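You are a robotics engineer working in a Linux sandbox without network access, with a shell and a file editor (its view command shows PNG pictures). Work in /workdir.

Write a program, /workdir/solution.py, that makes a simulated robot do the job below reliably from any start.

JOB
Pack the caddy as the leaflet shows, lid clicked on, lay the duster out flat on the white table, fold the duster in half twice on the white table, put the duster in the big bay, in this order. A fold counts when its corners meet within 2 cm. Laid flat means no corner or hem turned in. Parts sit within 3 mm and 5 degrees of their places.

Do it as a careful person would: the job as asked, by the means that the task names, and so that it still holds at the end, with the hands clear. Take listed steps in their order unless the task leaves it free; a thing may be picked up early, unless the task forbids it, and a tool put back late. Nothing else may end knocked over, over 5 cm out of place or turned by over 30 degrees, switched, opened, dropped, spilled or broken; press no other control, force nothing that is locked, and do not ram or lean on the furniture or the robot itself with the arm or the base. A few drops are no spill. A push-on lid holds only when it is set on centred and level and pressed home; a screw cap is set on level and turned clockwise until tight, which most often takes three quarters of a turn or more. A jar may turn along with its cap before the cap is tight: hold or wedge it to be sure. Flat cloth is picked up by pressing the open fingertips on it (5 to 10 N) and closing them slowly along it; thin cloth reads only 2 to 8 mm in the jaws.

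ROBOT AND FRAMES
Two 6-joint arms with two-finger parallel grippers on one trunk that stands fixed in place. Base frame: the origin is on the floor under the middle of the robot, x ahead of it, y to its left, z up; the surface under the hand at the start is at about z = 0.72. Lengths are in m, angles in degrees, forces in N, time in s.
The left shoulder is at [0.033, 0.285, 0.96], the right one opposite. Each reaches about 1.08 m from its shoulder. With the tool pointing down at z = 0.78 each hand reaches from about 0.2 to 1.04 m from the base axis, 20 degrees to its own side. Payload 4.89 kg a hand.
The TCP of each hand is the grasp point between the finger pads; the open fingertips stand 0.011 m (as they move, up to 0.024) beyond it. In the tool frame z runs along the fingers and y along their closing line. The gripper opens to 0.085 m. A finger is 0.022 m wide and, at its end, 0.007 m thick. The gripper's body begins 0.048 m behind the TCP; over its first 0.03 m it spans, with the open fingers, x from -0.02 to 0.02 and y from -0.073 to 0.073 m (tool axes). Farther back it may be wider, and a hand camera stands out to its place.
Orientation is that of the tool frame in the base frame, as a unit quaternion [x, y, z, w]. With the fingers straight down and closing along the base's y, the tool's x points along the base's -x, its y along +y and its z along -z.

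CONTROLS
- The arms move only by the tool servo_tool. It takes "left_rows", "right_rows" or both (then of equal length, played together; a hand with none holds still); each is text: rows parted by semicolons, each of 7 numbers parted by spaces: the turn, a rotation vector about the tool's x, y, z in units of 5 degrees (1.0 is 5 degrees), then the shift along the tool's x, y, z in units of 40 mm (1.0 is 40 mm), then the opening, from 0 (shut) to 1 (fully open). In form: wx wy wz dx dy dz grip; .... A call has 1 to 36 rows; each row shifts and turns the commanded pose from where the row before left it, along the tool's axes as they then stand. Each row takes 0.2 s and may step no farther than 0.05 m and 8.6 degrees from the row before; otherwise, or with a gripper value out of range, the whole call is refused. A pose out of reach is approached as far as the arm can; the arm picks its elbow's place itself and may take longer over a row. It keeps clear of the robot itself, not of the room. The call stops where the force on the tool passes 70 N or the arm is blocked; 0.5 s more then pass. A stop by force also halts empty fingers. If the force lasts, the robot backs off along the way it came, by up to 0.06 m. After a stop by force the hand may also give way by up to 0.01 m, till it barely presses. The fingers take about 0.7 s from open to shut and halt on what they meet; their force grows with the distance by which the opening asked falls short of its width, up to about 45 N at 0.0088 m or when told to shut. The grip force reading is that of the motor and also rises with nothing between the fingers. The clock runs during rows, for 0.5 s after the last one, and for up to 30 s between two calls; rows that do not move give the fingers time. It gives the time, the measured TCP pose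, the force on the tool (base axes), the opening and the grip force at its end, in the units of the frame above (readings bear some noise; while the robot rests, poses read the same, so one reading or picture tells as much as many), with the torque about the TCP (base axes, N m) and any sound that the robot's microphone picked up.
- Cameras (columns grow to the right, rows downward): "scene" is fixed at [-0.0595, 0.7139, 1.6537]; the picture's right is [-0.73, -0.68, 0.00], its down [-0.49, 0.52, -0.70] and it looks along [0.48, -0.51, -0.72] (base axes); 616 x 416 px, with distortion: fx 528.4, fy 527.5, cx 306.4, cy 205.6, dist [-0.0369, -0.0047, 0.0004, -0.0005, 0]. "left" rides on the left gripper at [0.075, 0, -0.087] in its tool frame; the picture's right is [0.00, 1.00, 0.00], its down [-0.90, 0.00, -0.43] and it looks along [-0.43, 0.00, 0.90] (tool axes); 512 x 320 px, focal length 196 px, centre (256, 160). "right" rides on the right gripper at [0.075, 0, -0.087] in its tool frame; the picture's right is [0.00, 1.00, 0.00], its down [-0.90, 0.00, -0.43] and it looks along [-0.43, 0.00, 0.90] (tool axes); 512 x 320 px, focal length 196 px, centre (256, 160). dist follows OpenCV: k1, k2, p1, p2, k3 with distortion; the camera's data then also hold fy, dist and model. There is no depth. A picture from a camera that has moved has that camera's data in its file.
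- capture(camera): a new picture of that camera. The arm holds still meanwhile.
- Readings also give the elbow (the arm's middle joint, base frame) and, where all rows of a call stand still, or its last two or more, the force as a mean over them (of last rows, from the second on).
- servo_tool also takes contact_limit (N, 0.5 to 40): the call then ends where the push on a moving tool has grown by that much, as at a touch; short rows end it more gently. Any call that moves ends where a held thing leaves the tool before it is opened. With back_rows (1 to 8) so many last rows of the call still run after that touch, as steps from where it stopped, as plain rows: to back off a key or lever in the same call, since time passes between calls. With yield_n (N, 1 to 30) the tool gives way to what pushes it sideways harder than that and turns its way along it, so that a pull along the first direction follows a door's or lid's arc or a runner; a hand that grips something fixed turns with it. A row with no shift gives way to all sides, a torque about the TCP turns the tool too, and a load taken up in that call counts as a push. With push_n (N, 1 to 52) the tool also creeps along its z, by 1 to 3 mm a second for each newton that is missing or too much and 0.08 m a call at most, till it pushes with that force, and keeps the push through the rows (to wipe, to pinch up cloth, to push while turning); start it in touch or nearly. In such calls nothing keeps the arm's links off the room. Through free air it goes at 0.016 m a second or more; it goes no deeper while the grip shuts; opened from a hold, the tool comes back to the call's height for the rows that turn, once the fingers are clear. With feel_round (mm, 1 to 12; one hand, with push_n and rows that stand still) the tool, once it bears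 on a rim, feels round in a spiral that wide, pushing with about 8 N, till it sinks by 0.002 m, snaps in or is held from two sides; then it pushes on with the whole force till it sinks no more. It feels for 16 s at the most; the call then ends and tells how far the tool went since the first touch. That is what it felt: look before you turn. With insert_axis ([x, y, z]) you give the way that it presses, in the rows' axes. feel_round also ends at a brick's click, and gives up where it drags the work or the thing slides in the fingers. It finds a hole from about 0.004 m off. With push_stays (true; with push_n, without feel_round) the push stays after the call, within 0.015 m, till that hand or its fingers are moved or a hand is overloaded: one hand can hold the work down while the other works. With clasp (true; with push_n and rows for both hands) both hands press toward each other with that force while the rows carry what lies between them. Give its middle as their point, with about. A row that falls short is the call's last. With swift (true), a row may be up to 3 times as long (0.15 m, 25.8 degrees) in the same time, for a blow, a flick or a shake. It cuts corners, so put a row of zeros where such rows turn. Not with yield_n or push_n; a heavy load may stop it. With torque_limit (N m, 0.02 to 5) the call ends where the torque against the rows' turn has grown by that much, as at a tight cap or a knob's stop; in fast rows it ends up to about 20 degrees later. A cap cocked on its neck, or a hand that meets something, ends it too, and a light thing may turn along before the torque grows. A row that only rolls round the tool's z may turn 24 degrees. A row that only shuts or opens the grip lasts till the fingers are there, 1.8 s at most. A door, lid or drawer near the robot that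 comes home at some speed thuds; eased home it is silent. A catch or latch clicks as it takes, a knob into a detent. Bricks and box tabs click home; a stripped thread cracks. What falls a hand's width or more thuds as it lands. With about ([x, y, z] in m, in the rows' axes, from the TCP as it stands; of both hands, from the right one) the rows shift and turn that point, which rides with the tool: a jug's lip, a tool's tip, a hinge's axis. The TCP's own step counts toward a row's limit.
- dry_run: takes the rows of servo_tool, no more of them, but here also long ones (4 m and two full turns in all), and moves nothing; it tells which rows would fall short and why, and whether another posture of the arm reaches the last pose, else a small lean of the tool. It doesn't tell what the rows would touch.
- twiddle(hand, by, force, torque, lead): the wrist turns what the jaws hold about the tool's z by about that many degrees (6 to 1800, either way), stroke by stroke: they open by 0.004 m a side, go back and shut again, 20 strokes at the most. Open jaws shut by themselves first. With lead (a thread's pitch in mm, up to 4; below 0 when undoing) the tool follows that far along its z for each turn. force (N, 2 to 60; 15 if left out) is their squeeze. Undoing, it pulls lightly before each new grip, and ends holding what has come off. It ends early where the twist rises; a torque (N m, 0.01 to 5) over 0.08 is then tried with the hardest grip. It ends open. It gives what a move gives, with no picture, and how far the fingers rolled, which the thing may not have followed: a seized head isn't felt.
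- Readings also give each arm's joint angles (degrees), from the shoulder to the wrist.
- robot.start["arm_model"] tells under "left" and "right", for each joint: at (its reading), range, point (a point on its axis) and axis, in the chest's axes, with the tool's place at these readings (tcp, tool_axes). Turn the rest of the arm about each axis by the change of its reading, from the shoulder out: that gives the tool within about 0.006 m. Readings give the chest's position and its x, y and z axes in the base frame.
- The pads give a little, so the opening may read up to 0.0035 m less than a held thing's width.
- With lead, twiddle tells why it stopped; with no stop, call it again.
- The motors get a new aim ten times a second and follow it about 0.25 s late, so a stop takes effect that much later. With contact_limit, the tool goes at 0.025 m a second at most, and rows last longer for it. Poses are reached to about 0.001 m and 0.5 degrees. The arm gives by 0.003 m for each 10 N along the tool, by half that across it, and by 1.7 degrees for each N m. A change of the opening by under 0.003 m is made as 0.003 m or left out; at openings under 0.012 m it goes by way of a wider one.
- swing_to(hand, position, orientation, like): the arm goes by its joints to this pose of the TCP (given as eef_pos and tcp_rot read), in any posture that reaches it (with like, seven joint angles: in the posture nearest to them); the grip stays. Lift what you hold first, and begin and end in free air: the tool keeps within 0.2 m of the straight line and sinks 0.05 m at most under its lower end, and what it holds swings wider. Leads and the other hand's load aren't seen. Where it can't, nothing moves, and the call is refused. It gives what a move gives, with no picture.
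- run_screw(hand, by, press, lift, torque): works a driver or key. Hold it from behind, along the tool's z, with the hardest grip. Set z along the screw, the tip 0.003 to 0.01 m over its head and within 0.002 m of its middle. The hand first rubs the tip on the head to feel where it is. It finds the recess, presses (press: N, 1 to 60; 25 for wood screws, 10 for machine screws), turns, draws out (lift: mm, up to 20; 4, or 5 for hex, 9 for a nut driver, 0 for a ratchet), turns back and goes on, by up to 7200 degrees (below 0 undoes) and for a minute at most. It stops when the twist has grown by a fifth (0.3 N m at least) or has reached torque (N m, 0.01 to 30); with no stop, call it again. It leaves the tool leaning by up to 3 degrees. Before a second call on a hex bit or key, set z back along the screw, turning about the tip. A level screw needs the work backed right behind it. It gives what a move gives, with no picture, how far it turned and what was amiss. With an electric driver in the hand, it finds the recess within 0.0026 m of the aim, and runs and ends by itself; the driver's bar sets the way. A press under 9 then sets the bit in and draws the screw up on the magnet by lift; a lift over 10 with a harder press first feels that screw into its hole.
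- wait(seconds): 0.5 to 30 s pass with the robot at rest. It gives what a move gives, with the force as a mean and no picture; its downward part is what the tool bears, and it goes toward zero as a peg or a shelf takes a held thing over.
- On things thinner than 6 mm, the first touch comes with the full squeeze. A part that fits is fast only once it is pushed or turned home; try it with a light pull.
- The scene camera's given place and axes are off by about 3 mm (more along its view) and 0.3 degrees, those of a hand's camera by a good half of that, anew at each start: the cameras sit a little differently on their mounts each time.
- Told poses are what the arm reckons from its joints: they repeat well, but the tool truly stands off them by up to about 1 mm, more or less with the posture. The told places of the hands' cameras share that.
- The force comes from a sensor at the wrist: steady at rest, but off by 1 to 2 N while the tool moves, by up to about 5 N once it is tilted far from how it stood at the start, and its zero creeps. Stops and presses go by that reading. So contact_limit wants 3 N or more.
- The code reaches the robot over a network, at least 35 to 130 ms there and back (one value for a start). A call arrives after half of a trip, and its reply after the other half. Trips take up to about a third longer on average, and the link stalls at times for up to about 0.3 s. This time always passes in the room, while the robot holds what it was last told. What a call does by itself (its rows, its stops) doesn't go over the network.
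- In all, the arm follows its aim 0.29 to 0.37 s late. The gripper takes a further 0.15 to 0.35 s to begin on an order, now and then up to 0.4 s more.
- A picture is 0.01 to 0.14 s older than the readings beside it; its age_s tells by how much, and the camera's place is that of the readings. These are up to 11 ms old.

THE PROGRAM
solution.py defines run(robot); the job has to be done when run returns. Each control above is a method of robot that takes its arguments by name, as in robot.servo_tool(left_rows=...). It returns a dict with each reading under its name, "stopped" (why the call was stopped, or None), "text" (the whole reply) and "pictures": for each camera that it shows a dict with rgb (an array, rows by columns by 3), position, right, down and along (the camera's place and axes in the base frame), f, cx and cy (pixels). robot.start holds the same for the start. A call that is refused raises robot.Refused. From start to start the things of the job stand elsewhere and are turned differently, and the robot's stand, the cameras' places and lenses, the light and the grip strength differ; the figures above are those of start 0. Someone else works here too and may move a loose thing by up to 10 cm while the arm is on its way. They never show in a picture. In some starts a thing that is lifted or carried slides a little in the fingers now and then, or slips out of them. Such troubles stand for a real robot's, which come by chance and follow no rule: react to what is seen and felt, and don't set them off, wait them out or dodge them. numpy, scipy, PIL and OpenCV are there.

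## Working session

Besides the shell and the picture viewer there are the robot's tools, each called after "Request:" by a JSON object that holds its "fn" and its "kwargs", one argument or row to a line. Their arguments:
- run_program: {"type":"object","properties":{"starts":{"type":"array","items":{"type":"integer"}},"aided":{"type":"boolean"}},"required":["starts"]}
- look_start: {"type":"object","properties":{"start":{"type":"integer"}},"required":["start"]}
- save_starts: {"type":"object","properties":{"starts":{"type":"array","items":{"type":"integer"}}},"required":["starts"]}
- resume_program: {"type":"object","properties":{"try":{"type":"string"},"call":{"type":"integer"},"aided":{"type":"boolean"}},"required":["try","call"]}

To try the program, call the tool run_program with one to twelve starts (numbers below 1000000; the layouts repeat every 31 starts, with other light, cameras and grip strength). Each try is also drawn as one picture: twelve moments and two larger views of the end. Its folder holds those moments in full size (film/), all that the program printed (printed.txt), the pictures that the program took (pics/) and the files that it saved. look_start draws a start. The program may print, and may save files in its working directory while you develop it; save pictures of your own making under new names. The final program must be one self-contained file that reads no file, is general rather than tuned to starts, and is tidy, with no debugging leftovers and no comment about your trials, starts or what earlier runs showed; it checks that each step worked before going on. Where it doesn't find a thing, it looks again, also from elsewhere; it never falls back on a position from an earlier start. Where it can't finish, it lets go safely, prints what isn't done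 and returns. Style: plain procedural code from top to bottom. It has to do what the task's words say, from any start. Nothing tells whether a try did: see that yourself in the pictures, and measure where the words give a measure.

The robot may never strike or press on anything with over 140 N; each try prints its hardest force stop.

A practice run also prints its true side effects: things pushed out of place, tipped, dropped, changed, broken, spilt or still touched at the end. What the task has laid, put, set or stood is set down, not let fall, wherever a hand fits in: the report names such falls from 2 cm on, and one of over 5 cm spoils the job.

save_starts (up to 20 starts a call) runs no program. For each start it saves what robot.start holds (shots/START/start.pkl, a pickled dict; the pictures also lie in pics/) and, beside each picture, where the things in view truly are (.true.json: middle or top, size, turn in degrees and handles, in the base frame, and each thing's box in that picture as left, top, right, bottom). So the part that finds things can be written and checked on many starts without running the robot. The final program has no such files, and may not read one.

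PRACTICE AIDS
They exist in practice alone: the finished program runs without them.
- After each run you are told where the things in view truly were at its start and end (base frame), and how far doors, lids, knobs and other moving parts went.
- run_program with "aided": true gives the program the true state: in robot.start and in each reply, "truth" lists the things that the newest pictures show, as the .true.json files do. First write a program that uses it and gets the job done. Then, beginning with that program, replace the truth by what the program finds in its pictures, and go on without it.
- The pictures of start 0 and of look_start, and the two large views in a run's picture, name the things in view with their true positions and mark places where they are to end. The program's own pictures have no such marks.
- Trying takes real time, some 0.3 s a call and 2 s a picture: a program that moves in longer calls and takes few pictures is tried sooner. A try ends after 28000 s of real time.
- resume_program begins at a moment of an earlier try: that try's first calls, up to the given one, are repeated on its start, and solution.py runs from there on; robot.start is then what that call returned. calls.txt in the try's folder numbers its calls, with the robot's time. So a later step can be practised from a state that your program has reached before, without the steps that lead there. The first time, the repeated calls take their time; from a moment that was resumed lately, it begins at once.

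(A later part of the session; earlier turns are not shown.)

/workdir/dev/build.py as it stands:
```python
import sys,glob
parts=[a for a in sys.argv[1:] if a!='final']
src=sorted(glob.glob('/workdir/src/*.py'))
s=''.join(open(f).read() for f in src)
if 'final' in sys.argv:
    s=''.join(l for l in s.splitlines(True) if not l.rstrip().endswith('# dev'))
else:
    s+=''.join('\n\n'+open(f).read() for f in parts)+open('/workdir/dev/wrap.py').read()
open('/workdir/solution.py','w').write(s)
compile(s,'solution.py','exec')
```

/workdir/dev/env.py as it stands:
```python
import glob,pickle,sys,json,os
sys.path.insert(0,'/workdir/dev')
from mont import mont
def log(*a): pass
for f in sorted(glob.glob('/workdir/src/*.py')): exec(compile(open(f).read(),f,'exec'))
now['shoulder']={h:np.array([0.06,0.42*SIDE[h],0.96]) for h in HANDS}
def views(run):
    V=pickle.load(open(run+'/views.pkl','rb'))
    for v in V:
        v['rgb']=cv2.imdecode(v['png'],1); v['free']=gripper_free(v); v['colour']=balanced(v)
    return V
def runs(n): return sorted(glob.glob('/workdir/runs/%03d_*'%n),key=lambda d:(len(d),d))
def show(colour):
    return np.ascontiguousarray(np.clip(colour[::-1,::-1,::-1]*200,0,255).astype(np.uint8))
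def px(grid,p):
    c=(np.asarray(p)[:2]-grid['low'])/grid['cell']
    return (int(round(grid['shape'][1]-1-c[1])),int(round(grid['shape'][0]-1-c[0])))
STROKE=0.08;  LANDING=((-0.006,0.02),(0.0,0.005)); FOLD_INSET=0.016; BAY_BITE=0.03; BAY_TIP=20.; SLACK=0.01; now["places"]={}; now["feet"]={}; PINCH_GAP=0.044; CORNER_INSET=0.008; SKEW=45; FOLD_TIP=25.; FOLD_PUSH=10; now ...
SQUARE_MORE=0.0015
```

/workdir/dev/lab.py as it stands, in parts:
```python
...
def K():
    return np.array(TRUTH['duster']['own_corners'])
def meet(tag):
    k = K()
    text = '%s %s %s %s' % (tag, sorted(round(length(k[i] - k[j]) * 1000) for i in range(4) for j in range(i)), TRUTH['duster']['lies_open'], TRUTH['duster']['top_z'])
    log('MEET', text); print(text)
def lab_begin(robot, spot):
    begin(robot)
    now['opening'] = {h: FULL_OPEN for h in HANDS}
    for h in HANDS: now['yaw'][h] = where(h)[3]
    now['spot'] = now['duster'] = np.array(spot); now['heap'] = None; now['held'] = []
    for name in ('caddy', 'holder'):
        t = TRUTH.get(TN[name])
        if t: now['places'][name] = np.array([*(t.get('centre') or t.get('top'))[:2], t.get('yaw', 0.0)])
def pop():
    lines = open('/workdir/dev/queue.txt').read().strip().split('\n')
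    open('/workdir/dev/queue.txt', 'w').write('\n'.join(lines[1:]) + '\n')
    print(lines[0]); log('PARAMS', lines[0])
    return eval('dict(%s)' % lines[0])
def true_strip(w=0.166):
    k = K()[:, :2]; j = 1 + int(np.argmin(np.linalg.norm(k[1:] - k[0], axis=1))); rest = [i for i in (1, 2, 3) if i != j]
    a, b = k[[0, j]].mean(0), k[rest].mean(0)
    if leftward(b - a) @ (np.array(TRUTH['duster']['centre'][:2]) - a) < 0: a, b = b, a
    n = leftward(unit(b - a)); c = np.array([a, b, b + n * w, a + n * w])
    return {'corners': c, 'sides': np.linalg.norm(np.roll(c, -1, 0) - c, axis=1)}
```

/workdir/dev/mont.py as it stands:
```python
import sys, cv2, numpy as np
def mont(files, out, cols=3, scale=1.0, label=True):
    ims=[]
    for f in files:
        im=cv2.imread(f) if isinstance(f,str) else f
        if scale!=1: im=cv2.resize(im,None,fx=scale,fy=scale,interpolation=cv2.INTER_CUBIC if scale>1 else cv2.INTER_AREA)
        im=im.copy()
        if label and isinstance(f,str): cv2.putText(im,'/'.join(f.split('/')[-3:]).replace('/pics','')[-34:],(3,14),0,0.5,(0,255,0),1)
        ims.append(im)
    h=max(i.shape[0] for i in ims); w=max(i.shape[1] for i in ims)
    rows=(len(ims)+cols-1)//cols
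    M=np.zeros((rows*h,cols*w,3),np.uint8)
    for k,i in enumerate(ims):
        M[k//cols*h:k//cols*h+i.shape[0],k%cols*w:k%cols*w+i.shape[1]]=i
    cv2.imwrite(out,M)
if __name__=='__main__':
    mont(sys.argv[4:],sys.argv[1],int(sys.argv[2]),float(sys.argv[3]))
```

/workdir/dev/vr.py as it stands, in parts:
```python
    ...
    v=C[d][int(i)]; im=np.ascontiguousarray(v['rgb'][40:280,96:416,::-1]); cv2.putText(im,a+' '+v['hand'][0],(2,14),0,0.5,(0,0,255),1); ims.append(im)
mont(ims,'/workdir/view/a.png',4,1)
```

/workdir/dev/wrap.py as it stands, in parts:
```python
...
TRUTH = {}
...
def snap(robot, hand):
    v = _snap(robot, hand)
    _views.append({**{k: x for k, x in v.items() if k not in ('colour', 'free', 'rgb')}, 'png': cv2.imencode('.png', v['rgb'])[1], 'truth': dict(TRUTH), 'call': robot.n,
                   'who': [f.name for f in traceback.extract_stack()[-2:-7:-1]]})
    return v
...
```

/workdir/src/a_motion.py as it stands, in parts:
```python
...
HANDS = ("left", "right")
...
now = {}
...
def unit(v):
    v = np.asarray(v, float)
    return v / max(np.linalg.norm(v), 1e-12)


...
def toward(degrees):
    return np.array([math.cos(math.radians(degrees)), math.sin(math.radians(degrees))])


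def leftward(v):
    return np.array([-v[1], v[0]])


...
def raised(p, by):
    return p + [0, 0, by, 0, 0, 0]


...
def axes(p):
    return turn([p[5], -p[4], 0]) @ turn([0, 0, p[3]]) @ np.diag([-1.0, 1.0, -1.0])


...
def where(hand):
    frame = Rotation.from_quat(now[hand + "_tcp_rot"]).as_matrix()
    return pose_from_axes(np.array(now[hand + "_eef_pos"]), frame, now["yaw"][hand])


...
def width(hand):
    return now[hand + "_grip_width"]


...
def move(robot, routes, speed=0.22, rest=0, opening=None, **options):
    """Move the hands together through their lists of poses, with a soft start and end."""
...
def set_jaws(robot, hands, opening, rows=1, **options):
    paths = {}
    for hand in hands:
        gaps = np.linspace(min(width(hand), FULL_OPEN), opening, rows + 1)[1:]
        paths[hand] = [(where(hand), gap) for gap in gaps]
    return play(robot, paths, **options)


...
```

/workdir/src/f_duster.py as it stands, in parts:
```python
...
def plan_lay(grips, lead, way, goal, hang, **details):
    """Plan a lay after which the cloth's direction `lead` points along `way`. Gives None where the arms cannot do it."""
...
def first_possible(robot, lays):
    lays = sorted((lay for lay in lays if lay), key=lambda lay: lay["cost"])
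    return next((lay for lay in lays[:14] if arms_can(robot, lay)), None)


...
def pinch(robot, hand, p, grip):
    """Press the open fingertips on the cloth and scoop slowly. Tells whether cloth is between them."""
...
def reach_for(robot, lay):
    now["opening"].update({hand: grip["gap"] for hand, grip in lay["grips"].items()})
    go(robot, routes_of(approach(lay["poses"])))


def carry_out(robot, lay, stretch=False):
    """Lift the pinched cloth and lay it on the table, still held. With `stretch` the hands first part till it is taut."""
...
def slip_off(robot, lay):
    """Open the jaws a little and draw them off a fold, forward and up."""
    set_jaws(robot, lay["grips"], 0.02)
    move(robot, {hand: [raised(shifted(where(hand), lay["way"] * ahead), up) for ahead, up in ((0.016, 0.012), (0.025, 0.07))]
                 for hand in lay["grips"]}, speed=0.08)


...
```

Request:
{"fn": "resume_program", "kwargs": {
  "try": "runs/018_start155",
  "call": 287,
  "aided": true
}}

```text
start 155: the program ran to its end; ended at 635 s after 13 calls; force stops 0; side effects: wk duster is still touched; picture: runs/023_start155/film.png
truly, at the start (base frame, m): little wax tin middle [0.292, 0.03, 0.736], turned 120.0 degrees; cork block middle [0.388, 0.03, 0.735], turned -6.0 degrees; dark filler stick middle [0.547, 0.043, 0.755], turned -90.0 degrees; wax brush middle [0.497, 0.043, 0.767], turned -90.0 degrees; red wax lid middle [0.557, -0.063, 0.725], turned 7.0 degrees; duster middle [0.465, -0.226, 0.744], its own corners [[0.505, -0.272, 0.721], [0.454, -0.365, 0.721], [0.537, -0.259, 0.735], [0.399, -0.083, 0.721]], 21% lying open; white table top [0.517, -0.06, 0.72], turned -90.0 degrees; big bay top [0.444, 0.21, 0.725], turned -90.0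 degrees; caddy leaflet middle [0.718, 0.28, 0.853], turned -92.0 degrees; brush holder middle [0.522, 0.043, 0.73], turned -90.0 degrees; polishing caddy middle [0.408, 0.21, 0.734], turned -90.0 degrees
truly, at the end (base frame, m): little wax tin middle [0.297, 0.28, 0.742], turned 98.0 degrees; cork block middle [0.296, 0.217, 0.741], turned -90.0 degrees; dark filler stick middle [0.296, 0.167, 0.756], turned 179.0 degrees; wax brush middle [0.296, 0.126, 0.768], turned -116.0 degrees; red wax lid middle [0.297, 0.28, 0.758], turned -14.0 degrees; duster middle [0.594, -0.151, 0.768], its own corners [[0.697, -0.075, 0.753], [0.685, -0.088, 0.752], [0.663, -0.246, 0.721], [0.513, -0.04, 0.721]], 31% lying open; white table top [0.517, -0.06, 0.72], turned -90.0 degrees; big bay top [0.446, 0.209, 0.725], turned -90.0 degrees; brush holder middle [0.522, 0.043, 0.73], turned -90.0 degrees; caddy leaflet middle [0.718, 0.28, 0.853], turned -92.0 degrees
gap=0.03
pinch in [21, 18, 15, 17] across [-15, -8, -9, -13] w 1.5 0.0
<run_path>.Trouble: the duster slipped
```

Request:
{"fn": "resume_program", "kwargs": {
  "try": "runs/019_start173",
  "call": 238,
  "aided": true
}}

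```text
start 173: the program ran to its end; ended at 539 s after 15 calls; force stops 0; side effects: wk duster is still touched; picture: runs/024_start173/film.png
truly, at the start (base frame, m): little wax tin middle [0.769, -0.009, 0.736], turned 12.0 degrees; cork block middle [0.633, 0.043, 0.735], turned -10.0 degrees; dark filler stick middle [0.778, 0.097, 0.755], turned -105.0 degrees; wax brush middle [0.73, 0.109, 0.767], turned -105.0 degrees; red wax lid middle [0.54, 0.081, 0.725], turned 111.0 degrees; duster middle [0.73, -0.173, 0.743], its own corners [[0.766, -0.186, 0.721], [0.723, -0.273, 0.721], [0.75, -0.15, 0.776], [0.714, -0.075, 0.721]], 20% lying open; white table top [0.767, -0.01, 0.72], turned -90.0 degrees; big bay top [0.694, 0.26, 0.725], turned -90.0 degrees; polishing caddy middle [0.658, 0.26, 0.734], turned -90.0 degrees; brush holder middle [0.754, 0.103, 0.73], turned -105.0 degrees; caddy leaflet middle [0.927, 0.359, 0.853], turned -90.0 degrees
truly, at the end (base frame, m): cork block middle [0.542, 0.266, 0.741], turned -90.0 degrees; dark filler stick middle [0.542, 0.217, 0.756], turned 180.0 degrees; wax brush middle [0.543, 0.176, 0.768], turned -125.0 degrees; red wax lid middle [0.543, 0.329, 0.758], turned 90.0 degrees; duster middle [0.814, -0.11, 0.776], its own corners [[0.679, 0.015, 0.721], [0.881, -0.047, 0.755], [0.889, -0.036, 0.753], [0.853, -0.197, 0.721]], 30% lying open; white table top [0.767, -0.01, 0.72], turned -90.0 degrees; big bay top [0.694, 0.259, 0.725], turned -90.0 degrees; brush holder middle [0.754, 0.103, 0.73], turned -105.0 degrees; polishing caddy middle [0.658, 0.259, 0.734], turned -90.0 degrees
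gap=0.03, first=0.02
M in [1, 1, 3, 1] across [3, 4, 4, 3] w 30.1 0.0
pinch in [6, 20, 17, 10] across [-1, -7, -10, -6] w 1.9 0.0
<run_path>.Trouble: the duster slipped
```

```bash
cd /workdir/dev; python3 - <<'P'
from env import *
ims=[]
for d in ('/workdir/runs/023_start155','/workdir/runs/024_start173'):
    for i,v in enumerate(views(d)):
        im=np.ascontiguousarray(v['rgb'][40:300,76:436,::-1]); cv2.putText(im,'%s %d %s'%(d[-3:],i,v['hand']),(2,14),0,0.5,(0,0,255),1); ims.append(im)
mont(ims,'/workdir/view/a.png',3,1.3)
P
grep -v '^   K' ../runs/023_start155/log.txt | cut -c1-300 | head -20
```

```text
PARAMS gap=0.03
#1 dry every row is in reach
#2 614.0 reach_for   L22[0.5265 -0.1563 0.8017|-134.6 -9.6 -9.4] F[0.5, -1.0, -0.4] w0.0295 R22[0.4297 -0.2562 0.8028|45.9 9.1 9.8] F[0.0, 0.5, 0.6] w0.0305 stops so far: 2, the hardest at 70 N
#3 615.1 press   L2[0.5293 -0.1560 0.7530|-134.6 -9.2 -9.8] F[0.8, -1.1, 0.0] w0.0295 T[0.14, 0.12, -0.01] stops so far: 2, the hardest at 70 N
#4 616.9 press {'push_n': 8, 'push_stays': True}  L5[0.5283 -0.1576 0.7471|-134.7 -9.4 -9.3] F[2.1, 0.6, 8.4] w0.0300 T[0.22, 0.15, -0.04] stops so far: 2, the hardest at 70 N
#5 618.0 press   R2[0.4316 -0.2567 0.7524|45.4 9.5 9.3] F[0.0, 0.4, -0.2] w0.0305 T[-0.06, -0.05, 0.0] stops so far: 2, the hardest at 70 N
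#6 620.5 press {'push_n': 8, 'push_stays': True}  R5[0.4317 -0.2551 0.7456|45.4 9.7 9.8] F[-2.9, 1.7, 17.8] w0.0312 T[-0.04, 0.06, -0.03] stops so far: 2, the hardest at 70 N
#7 capture 0 left  [[0.419, -0.033, 0.721], [0.652, -0.263, 0.722], [0.658, -0.266, 0.721], [0.419, -0.033, 0.721]] 0.52 0.73
#8 629.2 close_on   L12[0.5281 -0.1579 0.7478|-134.4 -9.7 -9.3] F[0.9, -1.2, 3.0] w0.0015 R12[0.4316 -0.2549 0.7470|45.4 9.7 9.8] F[-0.1, -0.3, 2.0] w0.0000 stops so far: 2, the hardest at 70 N
#9 630.2    L2[0.5280 -0.1576 0.7500|-134.4 -9.7 -9.3] F[0.7, -0.6, 0.2] w0.0015 R2[0.4314 -0.2550 0.7493|45.3 9.7 9.9] F[-0.4, 0.3, -0.3] w0.0000 stops so far: 2, the hardest at 70 N stopped in row 2 (right hand): the held thing left the tool; the commanded pose is now the measured one
#10 capture 1 left  [[0.444, -0.036, 0.721], [0.645, -0.245, 0.722], [0.653, -0.249, 0.721], [0.439, -0.036, 0.721]] 0.47 0.737
#11 capture 2 right  [[0.444, -0.036, 0.721], [0.645, -0.245, 0.722], [0.653, -0.249, 0.721], [0.439, -0.036, 0.721]] 0.47 0.737
#12 633.6 carry_out   L12[0.6708 -0.1290 0.9208|-90.1 0.3 -13.6] F[1.1, -0.8, 0.9] w0.0015 R12[0.6709 -0.2659 0.9207|90.2 -0.1 13.7] F[-0.2, -0.3, -0.5] w0.0000 stops so far: 2, the hardest at 70 N
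#13 635.1 carry_out   L4[0.6708 -0.1292 0.9207|-90.0 -0.4 -13.4] F[0.9, -0.9, 0.2] w0.0015 R4[0.6709 -0.2659 0.9208|90.1 0.3 13.3] F[0.1, -0.4, -0.7] w0.0000 stops so far: 2, the hardest at 70 N
Traceback (most recent call last):
  File "solution.py", line 1984, in run
    _run(Logged(robot))
    ~~~~^^^^^^^^^^^^^^^
  File "solution.py", line 1924, in run
    carry_out(robot, lay); meet('landed'); slip_off(robot, lay); meet('fold2')
```

View /workdir/view/a.png

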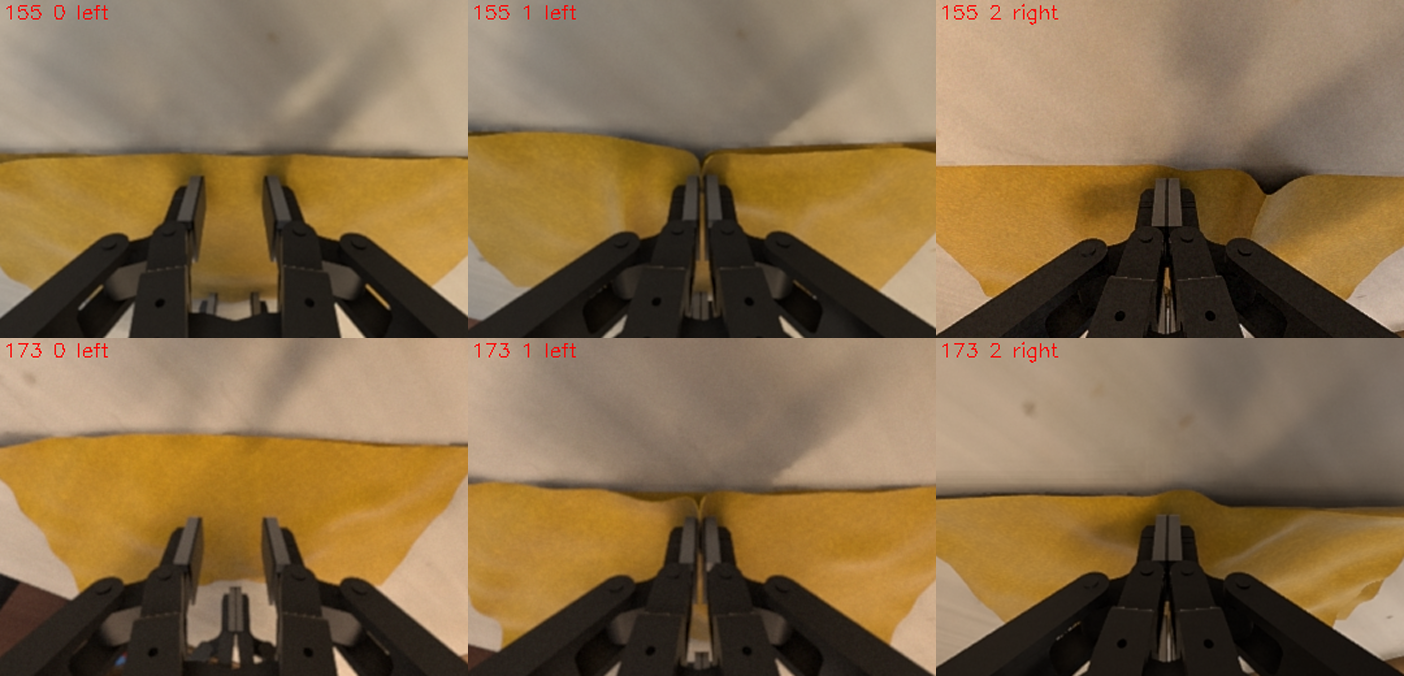

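```bash
cd /workdir
cat dev/fk; dev/fk 018 fold2 155 157 161 164; dev/fk 019 fold2 175
```

```text
#!/usr/bin/env python3
# fk run start tag : corners through a fold, in the frame of the lay (across the fold line, along it, z)
import sys,re,numpy as np
r,tag=sys.argv[1],sys.argv[2]
for s in sys.argv[3:]:
    L=open('/workdir/runs/%s_start%s/log.txt'%(r,s)).read().split('\n')
    i=[k for k,l in enumerate(L) if l.startswith('MEET '+tag)][-1]
    j=max(k for k in range(i) if L[k].startswith('LAY'))
    P={}
    print(s,L[i][:60])
    for k in range(j,i):
        l=L[k]
        if not l.startswith('#') or not L[k+1].startswith('   K'): continue
        for h,v,w in re.findall(r' ([LR])\d+\[([^|]*)\|[^\]]*\] F\[[^\]]*\] w(\S+)',l): P[h]=np.array([float(x) for x in v.split()])*1000; P[h+'w']=float(w)*1000
        name=l.split()[2].split('<')[0]
        if 'L' not in P or 'R' not in P: continue
        K=np.array(eval(re.search(r'\[\[.*?\]\]',L[k+1]).group()),float)
        m=(P['L']+P['R'])/2; a=(P['L']-P['R'])[:2]; a/=np.linalg.norm(a); b=np.array([a[1],-a[0]])
        out=' '.join('(%4d %4d %3d)'%((q[:2]-m[:2])@b,(q[:2]-m[:2])@a,q[2]-720) for q in K)
        if out!=globals().get('last'): print('  %-10s w%4.1f %4.1f z%3d'%(name[:10],P['Lw'],P['Rw'],m[2]-744),out)
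        last=out
155 MEET fold2 [3, 5, 6, 13, 14, 17] 0.27 0.737
  take_grips w39.5 40.0 z 57 (-164   76   1) ( 163   78   2) ( 169   80   1) (-164   75   1)
  pinch      w39.5 40.0 z 32 (-167   72   1) ( 160   80   2) ( 166   83   1) (-167   71   1)
  pinch      w 3.2 40.0 z 30 (-145   90   1) ( 139   95   2) ( 146   98   1) (-145   89   1)
  pinch      w 3.2 40.0 z 31 (-143   91   1) ( 139   94   2) ( 146   97   1) (-143   91   1)
  pinch      w 3.2 40.0 z  5 (-143   93   1) ( 140   92   2) ( 147   95   1) (-143   93   1)
  pinch      w 3.2  2.5 z  3 (-144   82   1) ( 141   82   2) ( 148   84   1) (-145   82   1)
  pinch      w 3.2  2.5 z  5 (-144   82   1) ( 141   82   2) ( 148   84   1) (-145   81   1)
  carry_out  w 3.2  2.5 z182 (  -7   72  33) (   8   77  32) (   7   78  26) (  -7   73  29)
  carry_out  w 3.2  2.5 z181 (  -9   73  33) (   9   79  33) (   8   79  26) (  -9   75  29)
  carry_out  w 3.2  2.5 z 18 ( 140   81   1) ( 157   78   2) ( 160   80   1) ( 155   76   1)
  carry_out  w 3.2  2.5 z 10 ( 146   79   1) ( 159   77   3) ( 163   80   1) ( 159   75   1)
  set_jaws   w20.5 19.5 z  9 ( 146   79   1) ( 159   76   3) ( 163   79   1) ( 159   74   1)
  slip_off   w20.5 19.5 z 36 ( 166   77   1) ( 179   74   3) ( 183   77   1) ( 179   72   1)
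157 MEET fold2 [14, 17, 19, 20, 21, 35] 0.27 0.743
  take_grips w56.3 56.0 z 55 ( 172   79   3) ( 160   79   7) (-173   74   1) (-163   69   1)
  pinch      w56.3 56.0 z 29 ( 173   78   3) ( 161   78   7) (-172   76   1) (-162   71   1)
  pinch      w 3.1 56.0 z 28 ( 146  102   3) ( 130  103   6) (-140  102   1) (-139   91   1)
  pinch      w 3.1 56.0 z 29 ( 147  103   3) ( 130  104   6) (-139  104   1) (-138   93   1)
  pinch      w 3.1 56.0 z  4 ( 147  103   3) ( 130  104   6) (-139  105   1) (-138   94   1)
  pinch      w 3.1  3.6 z  3 ( 149   82   3) ( 132   85   7) (-140   84   1) (-139   74   1)
  pinch      w 3.1  2.8 z  4 ( 149   82   3) ( 132   86   6) (-140   84   1) (-140   74   1)
  carry_out  w 3.1  2.8 z174 (  11   79  23) (  12   91  42) (  -3   73  25) (   0   64  21)
  carry_out  w 3.1  2.8 z173 (  10   78  21) (  11   90  41) (  -2   71  24) (  -1   63  20)
  carry_out  w 3.1  2.8 z 18 ( 157   84   2) ( 141   92   5) ( 143   76   1) ( 154   62   2)
  carry_out  w 3.1  3.1 z 10 ( 162   81   4) ( 143   90   5) ( 151   74   1) ( 162   60   4)
  set_jaws   w19.9 19.9 z  9 ( 162   82   3) ( 144   91   5) ( 151   74   1) ( 162   61   4)
  slip_off   w19.9 19.9 z 80 ( 187   81   4) ( 169   91   5) ( 176   73   1) ( 187   60   4)
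161 MEET fold2 [15, 17, 32, 43, 43, 44] 0.27 0.747
  take_grips w56.4 56.4 z 56 (-174   70   1) (-156   66   2) ( 172   84   2) ( 162   82   1)
  pinch      w56.4 56.4 z 29 (-173   71   1) (-154   67   2) ( 173   81   2) ( 163   80   1)
  pinch      w 8.5 56.4 z 29 (-148   90   1) (-127   83   2) ( 142  105   3) ( 138   99   1)
  pinch      w 7.5 56.4 z 29 (-147   91   1) (-126   83   2) ( 139  106   3) ( 139   98   1)
  smooth     w56.4 56.4 z 26 (-166   79   1) (-146   74   2) ( 162   95   3) ( 160   89   1)
  take_grips w64.4 56.4 z 32 (-165   80   1) (-146   75   2) ( 162   95   3) ( 160   88   1)
  pinch      w64.4 56.4 z 29 (-165   79   1) (-146   73   2) ( 163   93   3) ( 161   87   1)
  pinch      w 4.0 56.4 z 29 (-138   99   1) (-118   90   2) ( 126  117   3) ( 128  109   1)
  pinch      w 3.2 56.4 z 29 (-137  100   1) (-118   91   2) ( 121  119   3) ( 124  112   1)
  pinch      w 3.2 56.4 z  4 (-137  102   1) (-118   93   2) ( 121  119   3) ( 124  112   1)
  pinch      w 3.2  3.2 z  3 (-144   73   1) (-123   67   2) ( 131   94   3) ( 131   90   1)
  pinch      w 3.2  2.9 z  3 (-144   72   1) (-123   67   2) ( 131   94   3) ( 131   90   1)
  carry_out  w 3.2  2.9 z173 (   4   57  22) (  -2   54  48) (  14   86  38) (  -5   74  31)
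  carry_out  w 3.2  2.9 z173 (   9   58  22) (   1   54  48) (  18   86  38) (   0   74  30)
  carry_out  w 3.2  2.9 z 19 ( 152   64   2) ( 105   59   2) ( 140   93   2) ( 149   79   1)
  carry_out  w 3.6  3.2 z 10 ( 158   65   2) ( 116   58   2) ( 144   94   2) ( 153   80   1)
  set_jaws   w19.6 20.4 z 10 ( 158   66   2) ( 116   59   2) ( 143   94   2) ( 153   80   1)
  slip_off   w19.6 20.4 z 79 ( 183   66   2) ( 141   59   2) ( 168   94   2) ( 178   80   1)
164 MEET fold2 [1, 27, 28, 38, 55, 55] 0.27 0.75
  take_grips w56.4 55.9 z 55 (-172   72   1) (-168   74   3) ( 162   77   1) ( 146   68   5)
  pinch      w56.4 55.9 z 30 (-172   72   1) (-168   74   3) ( 162   77   1) ( 145   69   5)
  pinch      w 7.9 55.9 z 29 (-145   97   1) (-141   99   3) ( 134  101   1) ( 125   88   1)
  pinch      w 2.9 55.9 z 30 (-143   99   1) (-138  100   2) ( 126  108   1) ( 117   96   1)
  pinch      w 2.9 55.9 z  4 (-143   98   1) (-138   99   2) ( 126  107   1) ( 116   94   1)
  pinch      w 2.9  2.9 z  3 (-154   66   1) (-149   67   3) ( 130   84   1) ( 121   84   1)
  pinch      w 2.9  2.4 z  4 (-155   64   1) (-148   65   3) ( 130   86   1) ( 121   85   1)
  carry_out  w 2.9  2.4 z173 (  -6   40  14) ( -25   67  34) (   6   87  37) (  -9   89  42)
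  carry_out  w 2.9  2.4 z173 (  -8   40  13) ( -27   67  34) (   5   87  37) (  -8   90  42)
  carry_out  w 2.9  2.4 z 19 ( 158   46   1) ( 128   70   1) ( 143   96   2) ( 141   96   1)
  carry_out  w 2.9  2.4 z 10 ( 167   46   1) ( 138   69   1) ( 143   96   2) ( 143   95   1)
  set_jaws   w19.9 20.4 z 10 ( 168   46   1) ( 138   69   1) ( 144   96   2) ( 144   95   1)
  slip_off   w19.6 20.4 z 79 ( 193   47   1) ( 163   70   1) ( 169   97   2) ( 169   96   1)
175 MEET fold2 [15, 19, 28, 32, 33, 35] 0.26 0.742
  reach_for  w58.0 58.4 z 55 ( 163   77   9) (-169   74  14) (-165   78   1) ( 164   77   1)
  press      w58.0 58.4 z 29 ( 163   77   9) (-169   75  14) (-165   78   1) ( 164   77   1)
  press      w59.2 58.4 z 26 ( 163   79   9) (-169   75  14) (-166   78   1) ( 163   78   1)
  press      w59.2 58.4 z  1 ( 163   78   9) (-169   75  14) (-166   78   1) ( 164   77   1)
  press      w59.2 59.2 z -1 ( 163   76   9) (-169   75  14) (-166   79   1) ( 164   75   1)
  pinch_toge w 3.6  6.8 z  3 ( 130   84  11) (-148   72  14) (-145   76   1) ( 142   76   1)
  pinch_toge w 3.2  2.4 z  5 ( 130   80  11) (-147   62  15) (-144   68   1) ( 142   72   1)
  carry_out  w 3.2  2.4 z172 (  15   82  40) ( -25   69  29) (  -7   76  21) (  -1   63  22)
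  carry_out  w 3.2  2.4 z172 (  14   82  39) ( -26   69  29) (  -8   77  21) (  -2   64  21)
  carry_out  w 3.2  2.4 z 18 ( 138   80  25) ( 117   62   1) ( 148   81   8) ( 156   69   6)
  carry_out  w 3.2  2.4 z 10 ( 140   80  22) ( 126   61   1) ( 153   78   9) ( 160   65  10)
  set_jaws   w20.4 20.4 z 10 ( 140   81  22) ( 126   62   1) ( 153   79   8) ( 160   66   9)
  slip_off   w20.4 20.4 z 80 ( 164   81  22) ( 150   62   1) ( 177   79   8) ( 184   66   9)
```

```bash
cd /workdir; cat > dev/x9.py <<'P'
def run(robot):
    global PINCH_PUSH, FOLD_INSET, FOLD_TIP
    V = pop()
    lab_begin(robot, [0.6713, -0.1453] if TRUTH['white table']['top'][0] > 0.7 else [0.4709, -0.1977])
    PINCH_PUSH = V.get('push', 8); FOLD_TIP = V.get('tip', 25.0)
    sheet = true_strip(0.163); c = sheet['corners']; along = unit(c[1] - c[0]); P = (c[0] + c[1]) / 2 + along * V.get('off', 0.0); n = leftward(along)
    k0 = K()
    def drawn_in(tag):
        d = (K() - k0)[:, :2]; s = -np.sign((k0[:, :2] - P) @ along)
        print(tag, 'in', np.round(d @ along * s * 1000).astype(int).tolist(), 'across', np.round(d @ leftward(along) * 1000).astype(int).tolist(), 'w %.1f %.1f' % (width(M) * 1000, width(O) * 1000))
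    gO = {'at': P + n * V.get('iO', 0.02), 'out': along, 'gap': V.get('gO', 0.04), 'scoop': False}
    gM = {'at': P + n * (0.163 - V.get('iM', 0.02)), 'out': along, 'gap': V.get('gM', 0.04), 'scoop': False}
    lays = [plan_lay(grips, lead, toward(way), now['spot'] + toward(way) * 0.06, 0.165 - 0.02, tip=FOLD_TIP, flap=0.0, stroke=0.0, slack=0.004, run=0.26, note=(way,))
            for grips in ({'left': gO, 'right': gM}, {'left': gM, 'right': gO}) for lead in (along, -along) for way in (180,)]
    lay = first_possible(robot, lays)
    O = 'left' if lay['grips']['left'] is gO else 'right'; M = 'left' if O == 'right' else 'right'
    reach_for(robot, lay)
    pinch(robot, M, lay['poses'][M], gM); drawn_in('M')
    if V.get('lift'): move(robot, {M: raised(where(M), V['lift'])}, speed=0.05); drawn_in('lift')
    snap(robot, O)
    pinch(robot, O, lay['poses'][O], gO); drawn_in('O')
    snap(robot, O); snap(robot, M)
    if V.get('full', 1) and width(M) > 0.001 and width(O) > 0.0022:
        carry_out(robot, lay); meet('landed'); slip_off(robot, lay); meet('fold2')
        k = K()[:, :2]; print('along way', np.round((k - k.mean(0)) @ lay['way'] * 1000).astype(int).tolist(), 'across', np.round((k - k.mean(0)) @ leftward(lay['way']) * 1000).astype(int).tolist(), 'z', K()[:, 2].tolist())
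P
python3 dev/build.py dev/lab.py dev/x9.py; cat > dev/queue.txt <<'P'
gM=0.04, gO=0.04
gM=0.03, gO=0.034, iM=0.035, lift=0.02
gM=0.03, gO=0.034, iM=0.035, lift=0.02
P
cat > dev/vl.py <<'P'
from env import *
# vl.py run... : raw close-ups of lab runs
ims=[]
for r in sys.argv[1:]:
    d=runs(int(r))[0]
    for i,v in enumerate(views(d)):
        im=np.ascontiguousarray(v['rgb'][40:300,76:436,::-1]); cv2.putText(im,'%s %d %s'%(r,i,v['hand']),(2,14),0,0.5,(0,0,255),1); ims.append(im)
mont(ims,'/workdir/view/a.png',5,0.9)
P
```

```text
(no output)
```

Request:
{"fn": "resume_program", "kwargs": {
  "try": "runs/019_start173",
  "call": 238,
  "aided": true
}}

```text
start 173: the program ran to its end; ended at 534 s after 11 calls; force stops 0; side effects: wk duster is still touched; picture: runs/025_start173/film.png
truly, at the start (base frame, m): little wax tin middle [0.769, -0.009, 0.736], turned 12.0 degrees; cork block middle [0.633, 0.043, 0.735], turned -10.0 degrees; dark filler stick middle [0.778, 0.097, 0.755], turned -105.0 degrees; wax brush middle [0.73, 0.109, 0.767], turned -105.0 degrees; red wax lid middle [0.54, 0.081, 0.725], turned 111.0 degrees; duster middle [0.73, -0.173, 0.743], its own corners [[0.766, -0.186, 0.721], [0.723, -0.273, 0.721], [0.75, -0.15, 0.776], [0.714, -0.075, 0.721]], 20% lying open; white table top [0.767, -0.01, 0.72], turned -90.0 degrees; big bay top [0.694, 0.26, 0.725], turned -90.0 degrees; polishing caddy middle [0.658, 0.26, 0.734], turned -90.0 degrees; brush holder middle [0.754, 0.103, 0.73], turned -105.0 degrees; caddy leaflet middle [0.927, 0.359, 0.853], turned -90.0 degrees
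truly, at the end (base frame, m): cork block middle [0.542, 0.266, 0.741], turned -90.0 degrees; dark filler stick middle [0.542, 0.217, 0.756], turned 180.0 degrees; wax brush middle [0.543, 0.176, 0.768], turned -125.0 degrees; duster middle [0.682, -0.152, 0.723], its own corners [[0.623, 0.004, 0.721], [0.639, -0.003, 0.721], [0.844, -0.198, 0.722], [0.843, -0.199, 0.721]], 45% lying open; brush holder middle [0.754, 0.103, 0.73], turned -105.0 degrees; polishing caddy middle [0.658, 0.259, 0.734], turned -90.0 degrees
gM=0.04, gO=0.04
M in [5, 5, 2, 1] across [14, 14, 13, 12] w 2.9 40.3
O in [21, 30, 18, 15] across [-2, 0, -3, -3] w 2.9 1.9
```

Request:
{"fn": "resume_program", "kwargs": {
  "try": "runs/019_start173",
  "call": 238,
  "aided": true
}}

```text
start 173: the program ran to its end; ended at 540 s after 12 calls; force stops 0; side effects: wk duster is still touched; picture: runs/026_start173/film.png
truly, at the start (base frame, m): little wax tin middle [0.769, -0.009, 0.736], turned 12.0 degrees; cork block middle [0.633, 0.043, 0.735], turned -10.0 degrees; dark filler stick middle [0.778, 0.097, 0.755], turned -105.0 degrees; wax brush middle [0.73, 0.109, 0.767], turned -105.0 degrees; red wax lid middle [0.54, 0.081, 0.725], turned 111.0 degrees; duster middle [0.73, -0.173, 0.743], its own corners [[0.766, -0.186, 0.721], [0.723, -0.273, 0.721], [0.75, -0.15, 0.776], [0.714, -0.075, 0.721]], 20% lying open; white table top [0.767, -0.01, 0.72], turned -90.0 degrees; big bay top [0.694, 0.26, 0.725], turned -90.0 degrees; polishing caddy middle [0.658, 0.26, 0.734], turned -90.0 degrees; brush holder middle [0.754, 0.103, 0.73], turned -105.0 degrees; caddy leaflet middle [0.927, 0.359, 0.853], turned -90.0 degrees
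truly, at the end (base frame, m): cork block middle [0.542, 0.266, 0.741], turned -90.0 degrees; dark filler stick middle [0.542, 0.217, 0.756], turned 180.0 degrees; wax brush middle [0.543, 0.176, 0.768], turned -125.0 degrees; red wax lid middle [0.543, 0.329, 0.758], turned 90.0 degrees; duster middle [0.671, -0.158, 0.725], its own corners [[0.593, -0.007, 0.721], [0.598, -0.009, 0.721], [0.84, -0.195, 0.721], [0.838, -0.199, 0.721]], 45% lying open; brush holder middle [0.754, 0.103, 0.73], turned -105.0 degrees; polishing caddy middle [0.658, 0.259, 0.734], turned -90.0 degrees
gM=0.03, gO=0.034, iM=0.035, lift=0.02
M in [1, 3, 11, 9] across [31, 35, 3, 3] w 1.6 33.9
lift in [1, 3, 12, 11] across [31, 35, 5, 5] w 1.6 33.9
O in [6, 5, 23, 19] across [27, 33, -2, 0] w 1.6 1.9
```

Request:
{"fn": "resume_program", "kwargs": {
  "try": "runs/018_start155",
  "call": 287,
  "aided": true
}}

```text
start 155: the program ran to its end; ended at 636 s after 12 calls; force stops 0; side effects: wk duster is still touched; picture: runs/027_start155/film.png
truly, at the start (base frame, m): little wax tin middle [0.292, 0.03, 0.736], turned 120.0 degrees; cork block middle [0.388, 0.03, 0.735], turned -6.0 degrees; dark filler stick middle [0.547, 0.043, 0.755], turned -90.0 degrees; wax brush middle [0.497, 0.043, 0.767], turned -90.0 degrees; red wax lid middle [0.557, -0.063, 0.725], turned 7.0 degrees; duster middle [0.465, -0.226, 0.744], its own corners [[0.505, -0.272, 0.721], [0.454, -0.365, 0.721], [0.537, -0.259, 0.735], [0.399, -0.083, 0.721]], 21% lying open; white table top [0.517, -0.06, 0.72], turned -90.0 degrees; big bay top [0.444, 0.21, 0.725], turned -90.0 degrees; caddy leaflet middle [0.718, 0.28, 0.853], turned -92.0 degrees; brush holder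 middle [0.522, 0.043, 0.73], turned -90.0 degrees; polishing caddy middle [0.408, 0.21, 0.734], turned -90.0 degrees
truly, at the end (base frame, m): little wax tin middle [0.297, 0.28, 0.742], turned 98.0 degrees; cork block middle [0.296, 0.217, 0.741], turned -90.0 degrees; dark filler stick middle [0.296, 0.167, 0.756], turned 179.0 degrees; wax brush middle [0.296, 0.126, 0.768], turned -116.0 degrees; red wax lid middle [0.297, 0.28, 0.758], turned -14.0 degrees; duster middle [0.48, -0.204, 0.725], its own corners [[0.428, -0.052, 0.722], [0.634, -0.245, 0.722], [0.643, -0.247, 0.721], [0.427, -0.049, 0.721]], 45% lying open; white table top [0.517, -0.06, 0.72], turned -90.0 degrees; big bay top [0.446, 0.209, 0.725], turned -90.0 degrees; brush holder middle [0.522, 0.043, 0.73], turned -90.0 degrees; polishing caddy middle [0.41, 0.209, 0.734], turned -90.0 degrees
gM=0.03, gO=0.034, iM=0.035, lift=0.02
M in [9, 2, -1, 7] across [16, 18, 16, 14] w 1.5 33.5
lift in [10, 1, -1, 7] across [17, 22, 21, 14] w 1.5 33.5
O in [20, 25, 24, 18] across [8, 0, -3, 5] w 1.5 2.0
```

```bash
cd /workdir/dev; python3 vl.py 25 26 27
```

```text
(no output)
```

View /workdir/view/a.png

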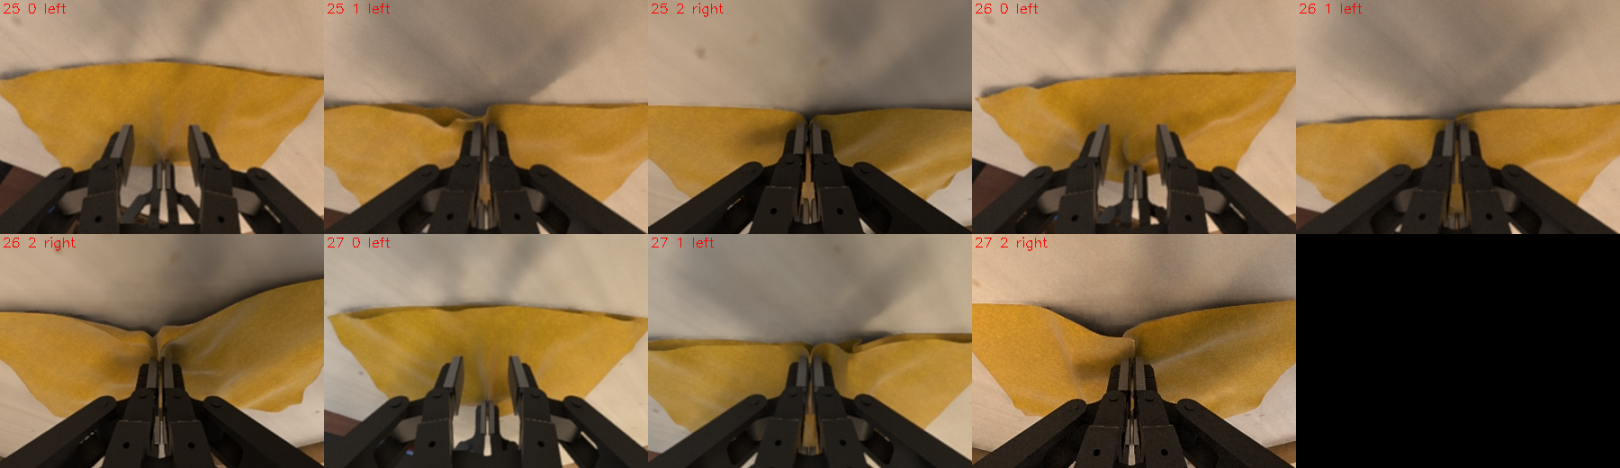

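```bash
cd /workdir; python3 - <<'P'
s=open('dev/x9.py').read()
a=s.index("    reach_for(robot, lay)"); b=s.index("    if V.get('full'")
s=s[:a]+'''    reach_for(robot, lay)
    pinch(robot, M, lay['poses'][M], gM); drawn_in('M')
    pinch(robot, O, lay['poses'][O], gO); drawn_in('O')
    if V.get('h'):
        move(robot, {hand: raised(where(hand), V['h']) for hand in HANDS}, speed=0.04, rest=1); drawn_in('up'); snap(robot, O)
        set_jaws(robot, [O], V.get('g2', 0.044), 4); 
        p = where(O); move(robot, {O: p + [*(axes(p)[:, 2] * V['down']), 0, 0, 0]}, speed=0.05, rest=1); snap(robot, O)
        set_jaws(robot, [O], 0.0, 8); move(robot, {O: where(O)}, rest=2); drawn_in('again')
    snap(robot, O); snap(robot, M)
'''+s[b:]
s=s.replace("    lays = [plan_lay(","""    if V.get('plow'):
        gO = {'at': P + n * V['plow'], 'out': -n, 'gap': V['plow'] + 0.006, 'scoop': True}
    lays = [plan_lay(""").replace("    lay = first_possible(robot, lays)\n","""    lay = first_possible(robot, lays)
""")
open('dev/x9.py','w').write(s)
P
python3 dev/build.py dev/lab.py dev/x9.py; cat > dev/queue.txt <<'P'
gM=0.04, gO=0.032, h=0.035, down=0.025
gM=0.04, gO=0.032, h=0.02, down=0.02
P
```

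```text
(no output)
```

Request:
{"fn": "resume_program", "kwargs": {
  "try": "runs/019_start173",
  "call": 238,
  "aided": true
}}

```text
start 173: the program ran to its end; ended at 572 s after 25 calls; force stops 0; side effects: none; picture: runs/028_start173/film.png
truly, at the start (base frame, m): little wax tin middle [0.769, -0.009, 0.736], turned 12.0 degrees; cork block middle [0.633, 0.043, 0.735], turned -10.0 degrees; dark filler stick middle [0.778, 0.097, 0.755], turned -105.0 degrees; wax brush middle [0.73, 0.109, 0.767], turned -105.0 degrees; red wax lid middle [0.54, 0.081, 0.725], turned 111.0 degrees; duster middle [0.73, -0.173, 0.743], its own corners [[0.766, -0.186, 0.721], [0.723, -0.273, 0.721], [0.75, -0.15, 0.776], [0.714, -0.075, 0.721]], 20% lying open; white table top [0.767, -0.01, 0.72], turned -90.0 degrees; big bay top [0.694, 0.26, 0.725], turned -90.0 degrees; polishing caddy middle [0.658, 0.26, 0.734], turned -90.0 degrees; brush holder middle [0.754, 0.103, 0.73], turned -105.0 degrees; caddy leaflet middle [0.927, 0.359, 0.853], turned -90.0 degrees
truly, at the end (base frame, m): little wax tin middle [0.543, 0.329, 0.742], turned -29.0 degrees; cork block middle [0.542, 0.266, 0.741], turned -90.0 degrees; red wax lid middle [0.543, 0.329, 0.758], turned 90.0 degrees; duster middle [0.673, -0.125, 0.724], its own corners [[0.756, -0.052, 0.721], [0.731, -0.041, 0.721], [0.74, -0.033, 0.722], [0.743, -0.034, 0.721]], 27% lying open; white table top [0.767, -0.01, 0.72], turned -90.0 degrees; big bay top [0.694, 0.259, 0.725], turned -90.0 degrees; brush holder middle [0.754, 0.103, 0.73], turned -105.0 degrees; polishing caddy middle [0.658, 0.259, 0.734], turned -90.0 degrees
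gM=0.04, gO=0.032, h=0.035, down=0.025
M in [5, 4, 4, 2] across [14, 14, 12, 11] w 3.5 32.0
O in [13, 18, 16, 13] across [3, 5, -2, -2] w 3.2 1.9
up in [19, 25, 25, 21] across [5, 6, -2, -2] w 3.2 1.9
again in [30, 40, 36, 31] across [4, 3, -6, -6] w 3.2 2.9
landed [4, 12, 13, 23, 26, 29] 0.25 0.759
fold2 [3, 12, 14, 22, 25, 27] 0.27 0.738
along way [-13, 12, 3, 0] across [12, 1, -7, -6] z [0.721, 0.721, 0.722, 0.721]
```

Request:
{"fn": "resume_program", "kwargs": {
  "try": "runs/018_start155",
  "call": 287,
  "aided": true
}}

```text
start 155: the program ran to its end; ended at 674 s after 25 calls; force stops 0; side effects: none; picture: runs/029_start155/film.png
truly, at the start (base frame, m): little wax tin middle [0.292, 0.03, 0.736], turned 120.0 degrees; cork block middle [0.388, 0.03, 0.735], turned -6.0 degrees; dark filler stick middle [0.547, 0.043, 0.755], turned -90.0 degrees; wax brush middle [0.497, 0.043, 0.767], turned -90.0 degrees; red wax lid middle [0.557, -0.063, 0.725], turned 7.0 degrees; duster middle [0.465, -0.226, 0.744], its own corners [[0.505, -0.272, 0.721], [0.454, -0.365, 0.721], [0.537, -0.259, 0.735], [0.399, -0.083, 0.721]], 21% lying open; white table top [0.517, -0.06, 0.72], turned -90.0 degrees; big bay top [0.444, 0.21, 0.725], turned -90.0 degrees; caddy leaflet middle [0.718, 0.28, 0.853], turned -92.0 degrees; brush holder middle [0.522, 0.043, 0.73], turned -90.0 degrees; polishing caddy middle [0.408, 0.21, 0.734], turned -90.0 degrees
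truly, at the end (base frame, m): little wax tin middle [0.297, 0.28, 0.742], turned 98.0 degrees; cork block middle [0.296, 0.217, 0.741], turned -90.0 degrees; dark filler stick middle [0.296, 0.167, 0.756], turned 179.0 degrees; wax brush middle [0.296, 0.126, 0.768], turned -116.0 degrees; red wax lid middle [0.297, 0.28, 0.758], turned -14.0 degrees; duster middle [0.471, -0.183, 0.723], its own corners [[0.523, -0.092, 0.721], [0.54, -0.102, 0.724], [0.555, -0.104, 0.721], [0.536, -0.096, 0.722]], 27% lying open; white table top [0.517, -0.06, 0.72], turned -90.0 degrees; big bay top [0.446, 0.209, 0.725], turned -90.0 degrees; brush holder middle [0.522, 0.043, 0.73], turned -90.0 degrees; polishing caddy middle [0.41, 0.209, 0.734], turned -90.0 degrees
gM=0.04, gO=0.032, h=0.02, down=0.02
M in [6, 3, 3, 5] across [15, 13, 13, 13] w 2.5 31.5
O in [18, 13, 7, 16] across [3, 4, 7, 2] w 2.5 2.0
up in [23, 18, 11, 20] across [2, 5, 8, 2] w 2.5 2.0
again in [38, 30, 23, 35] across [-4, -1, 3, -5] w 2.5 2.7
landed [7, 14, 15, 19, 20, 33] 0.25 0.762
fold2 [7, 14, 15, 20, 21, 34] 0.27 0.739
along way [16, -1, -16, 3] across [-7, 3, 5, -3] z [0.721, 0.724, 0.721, 0.722]
```

```bash
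cd /workdir/dev; sed -i "s/,5,0.9)/,4,1.1)/" vl.py; python3 vl.py 28 29
```

```text
(no output)
```

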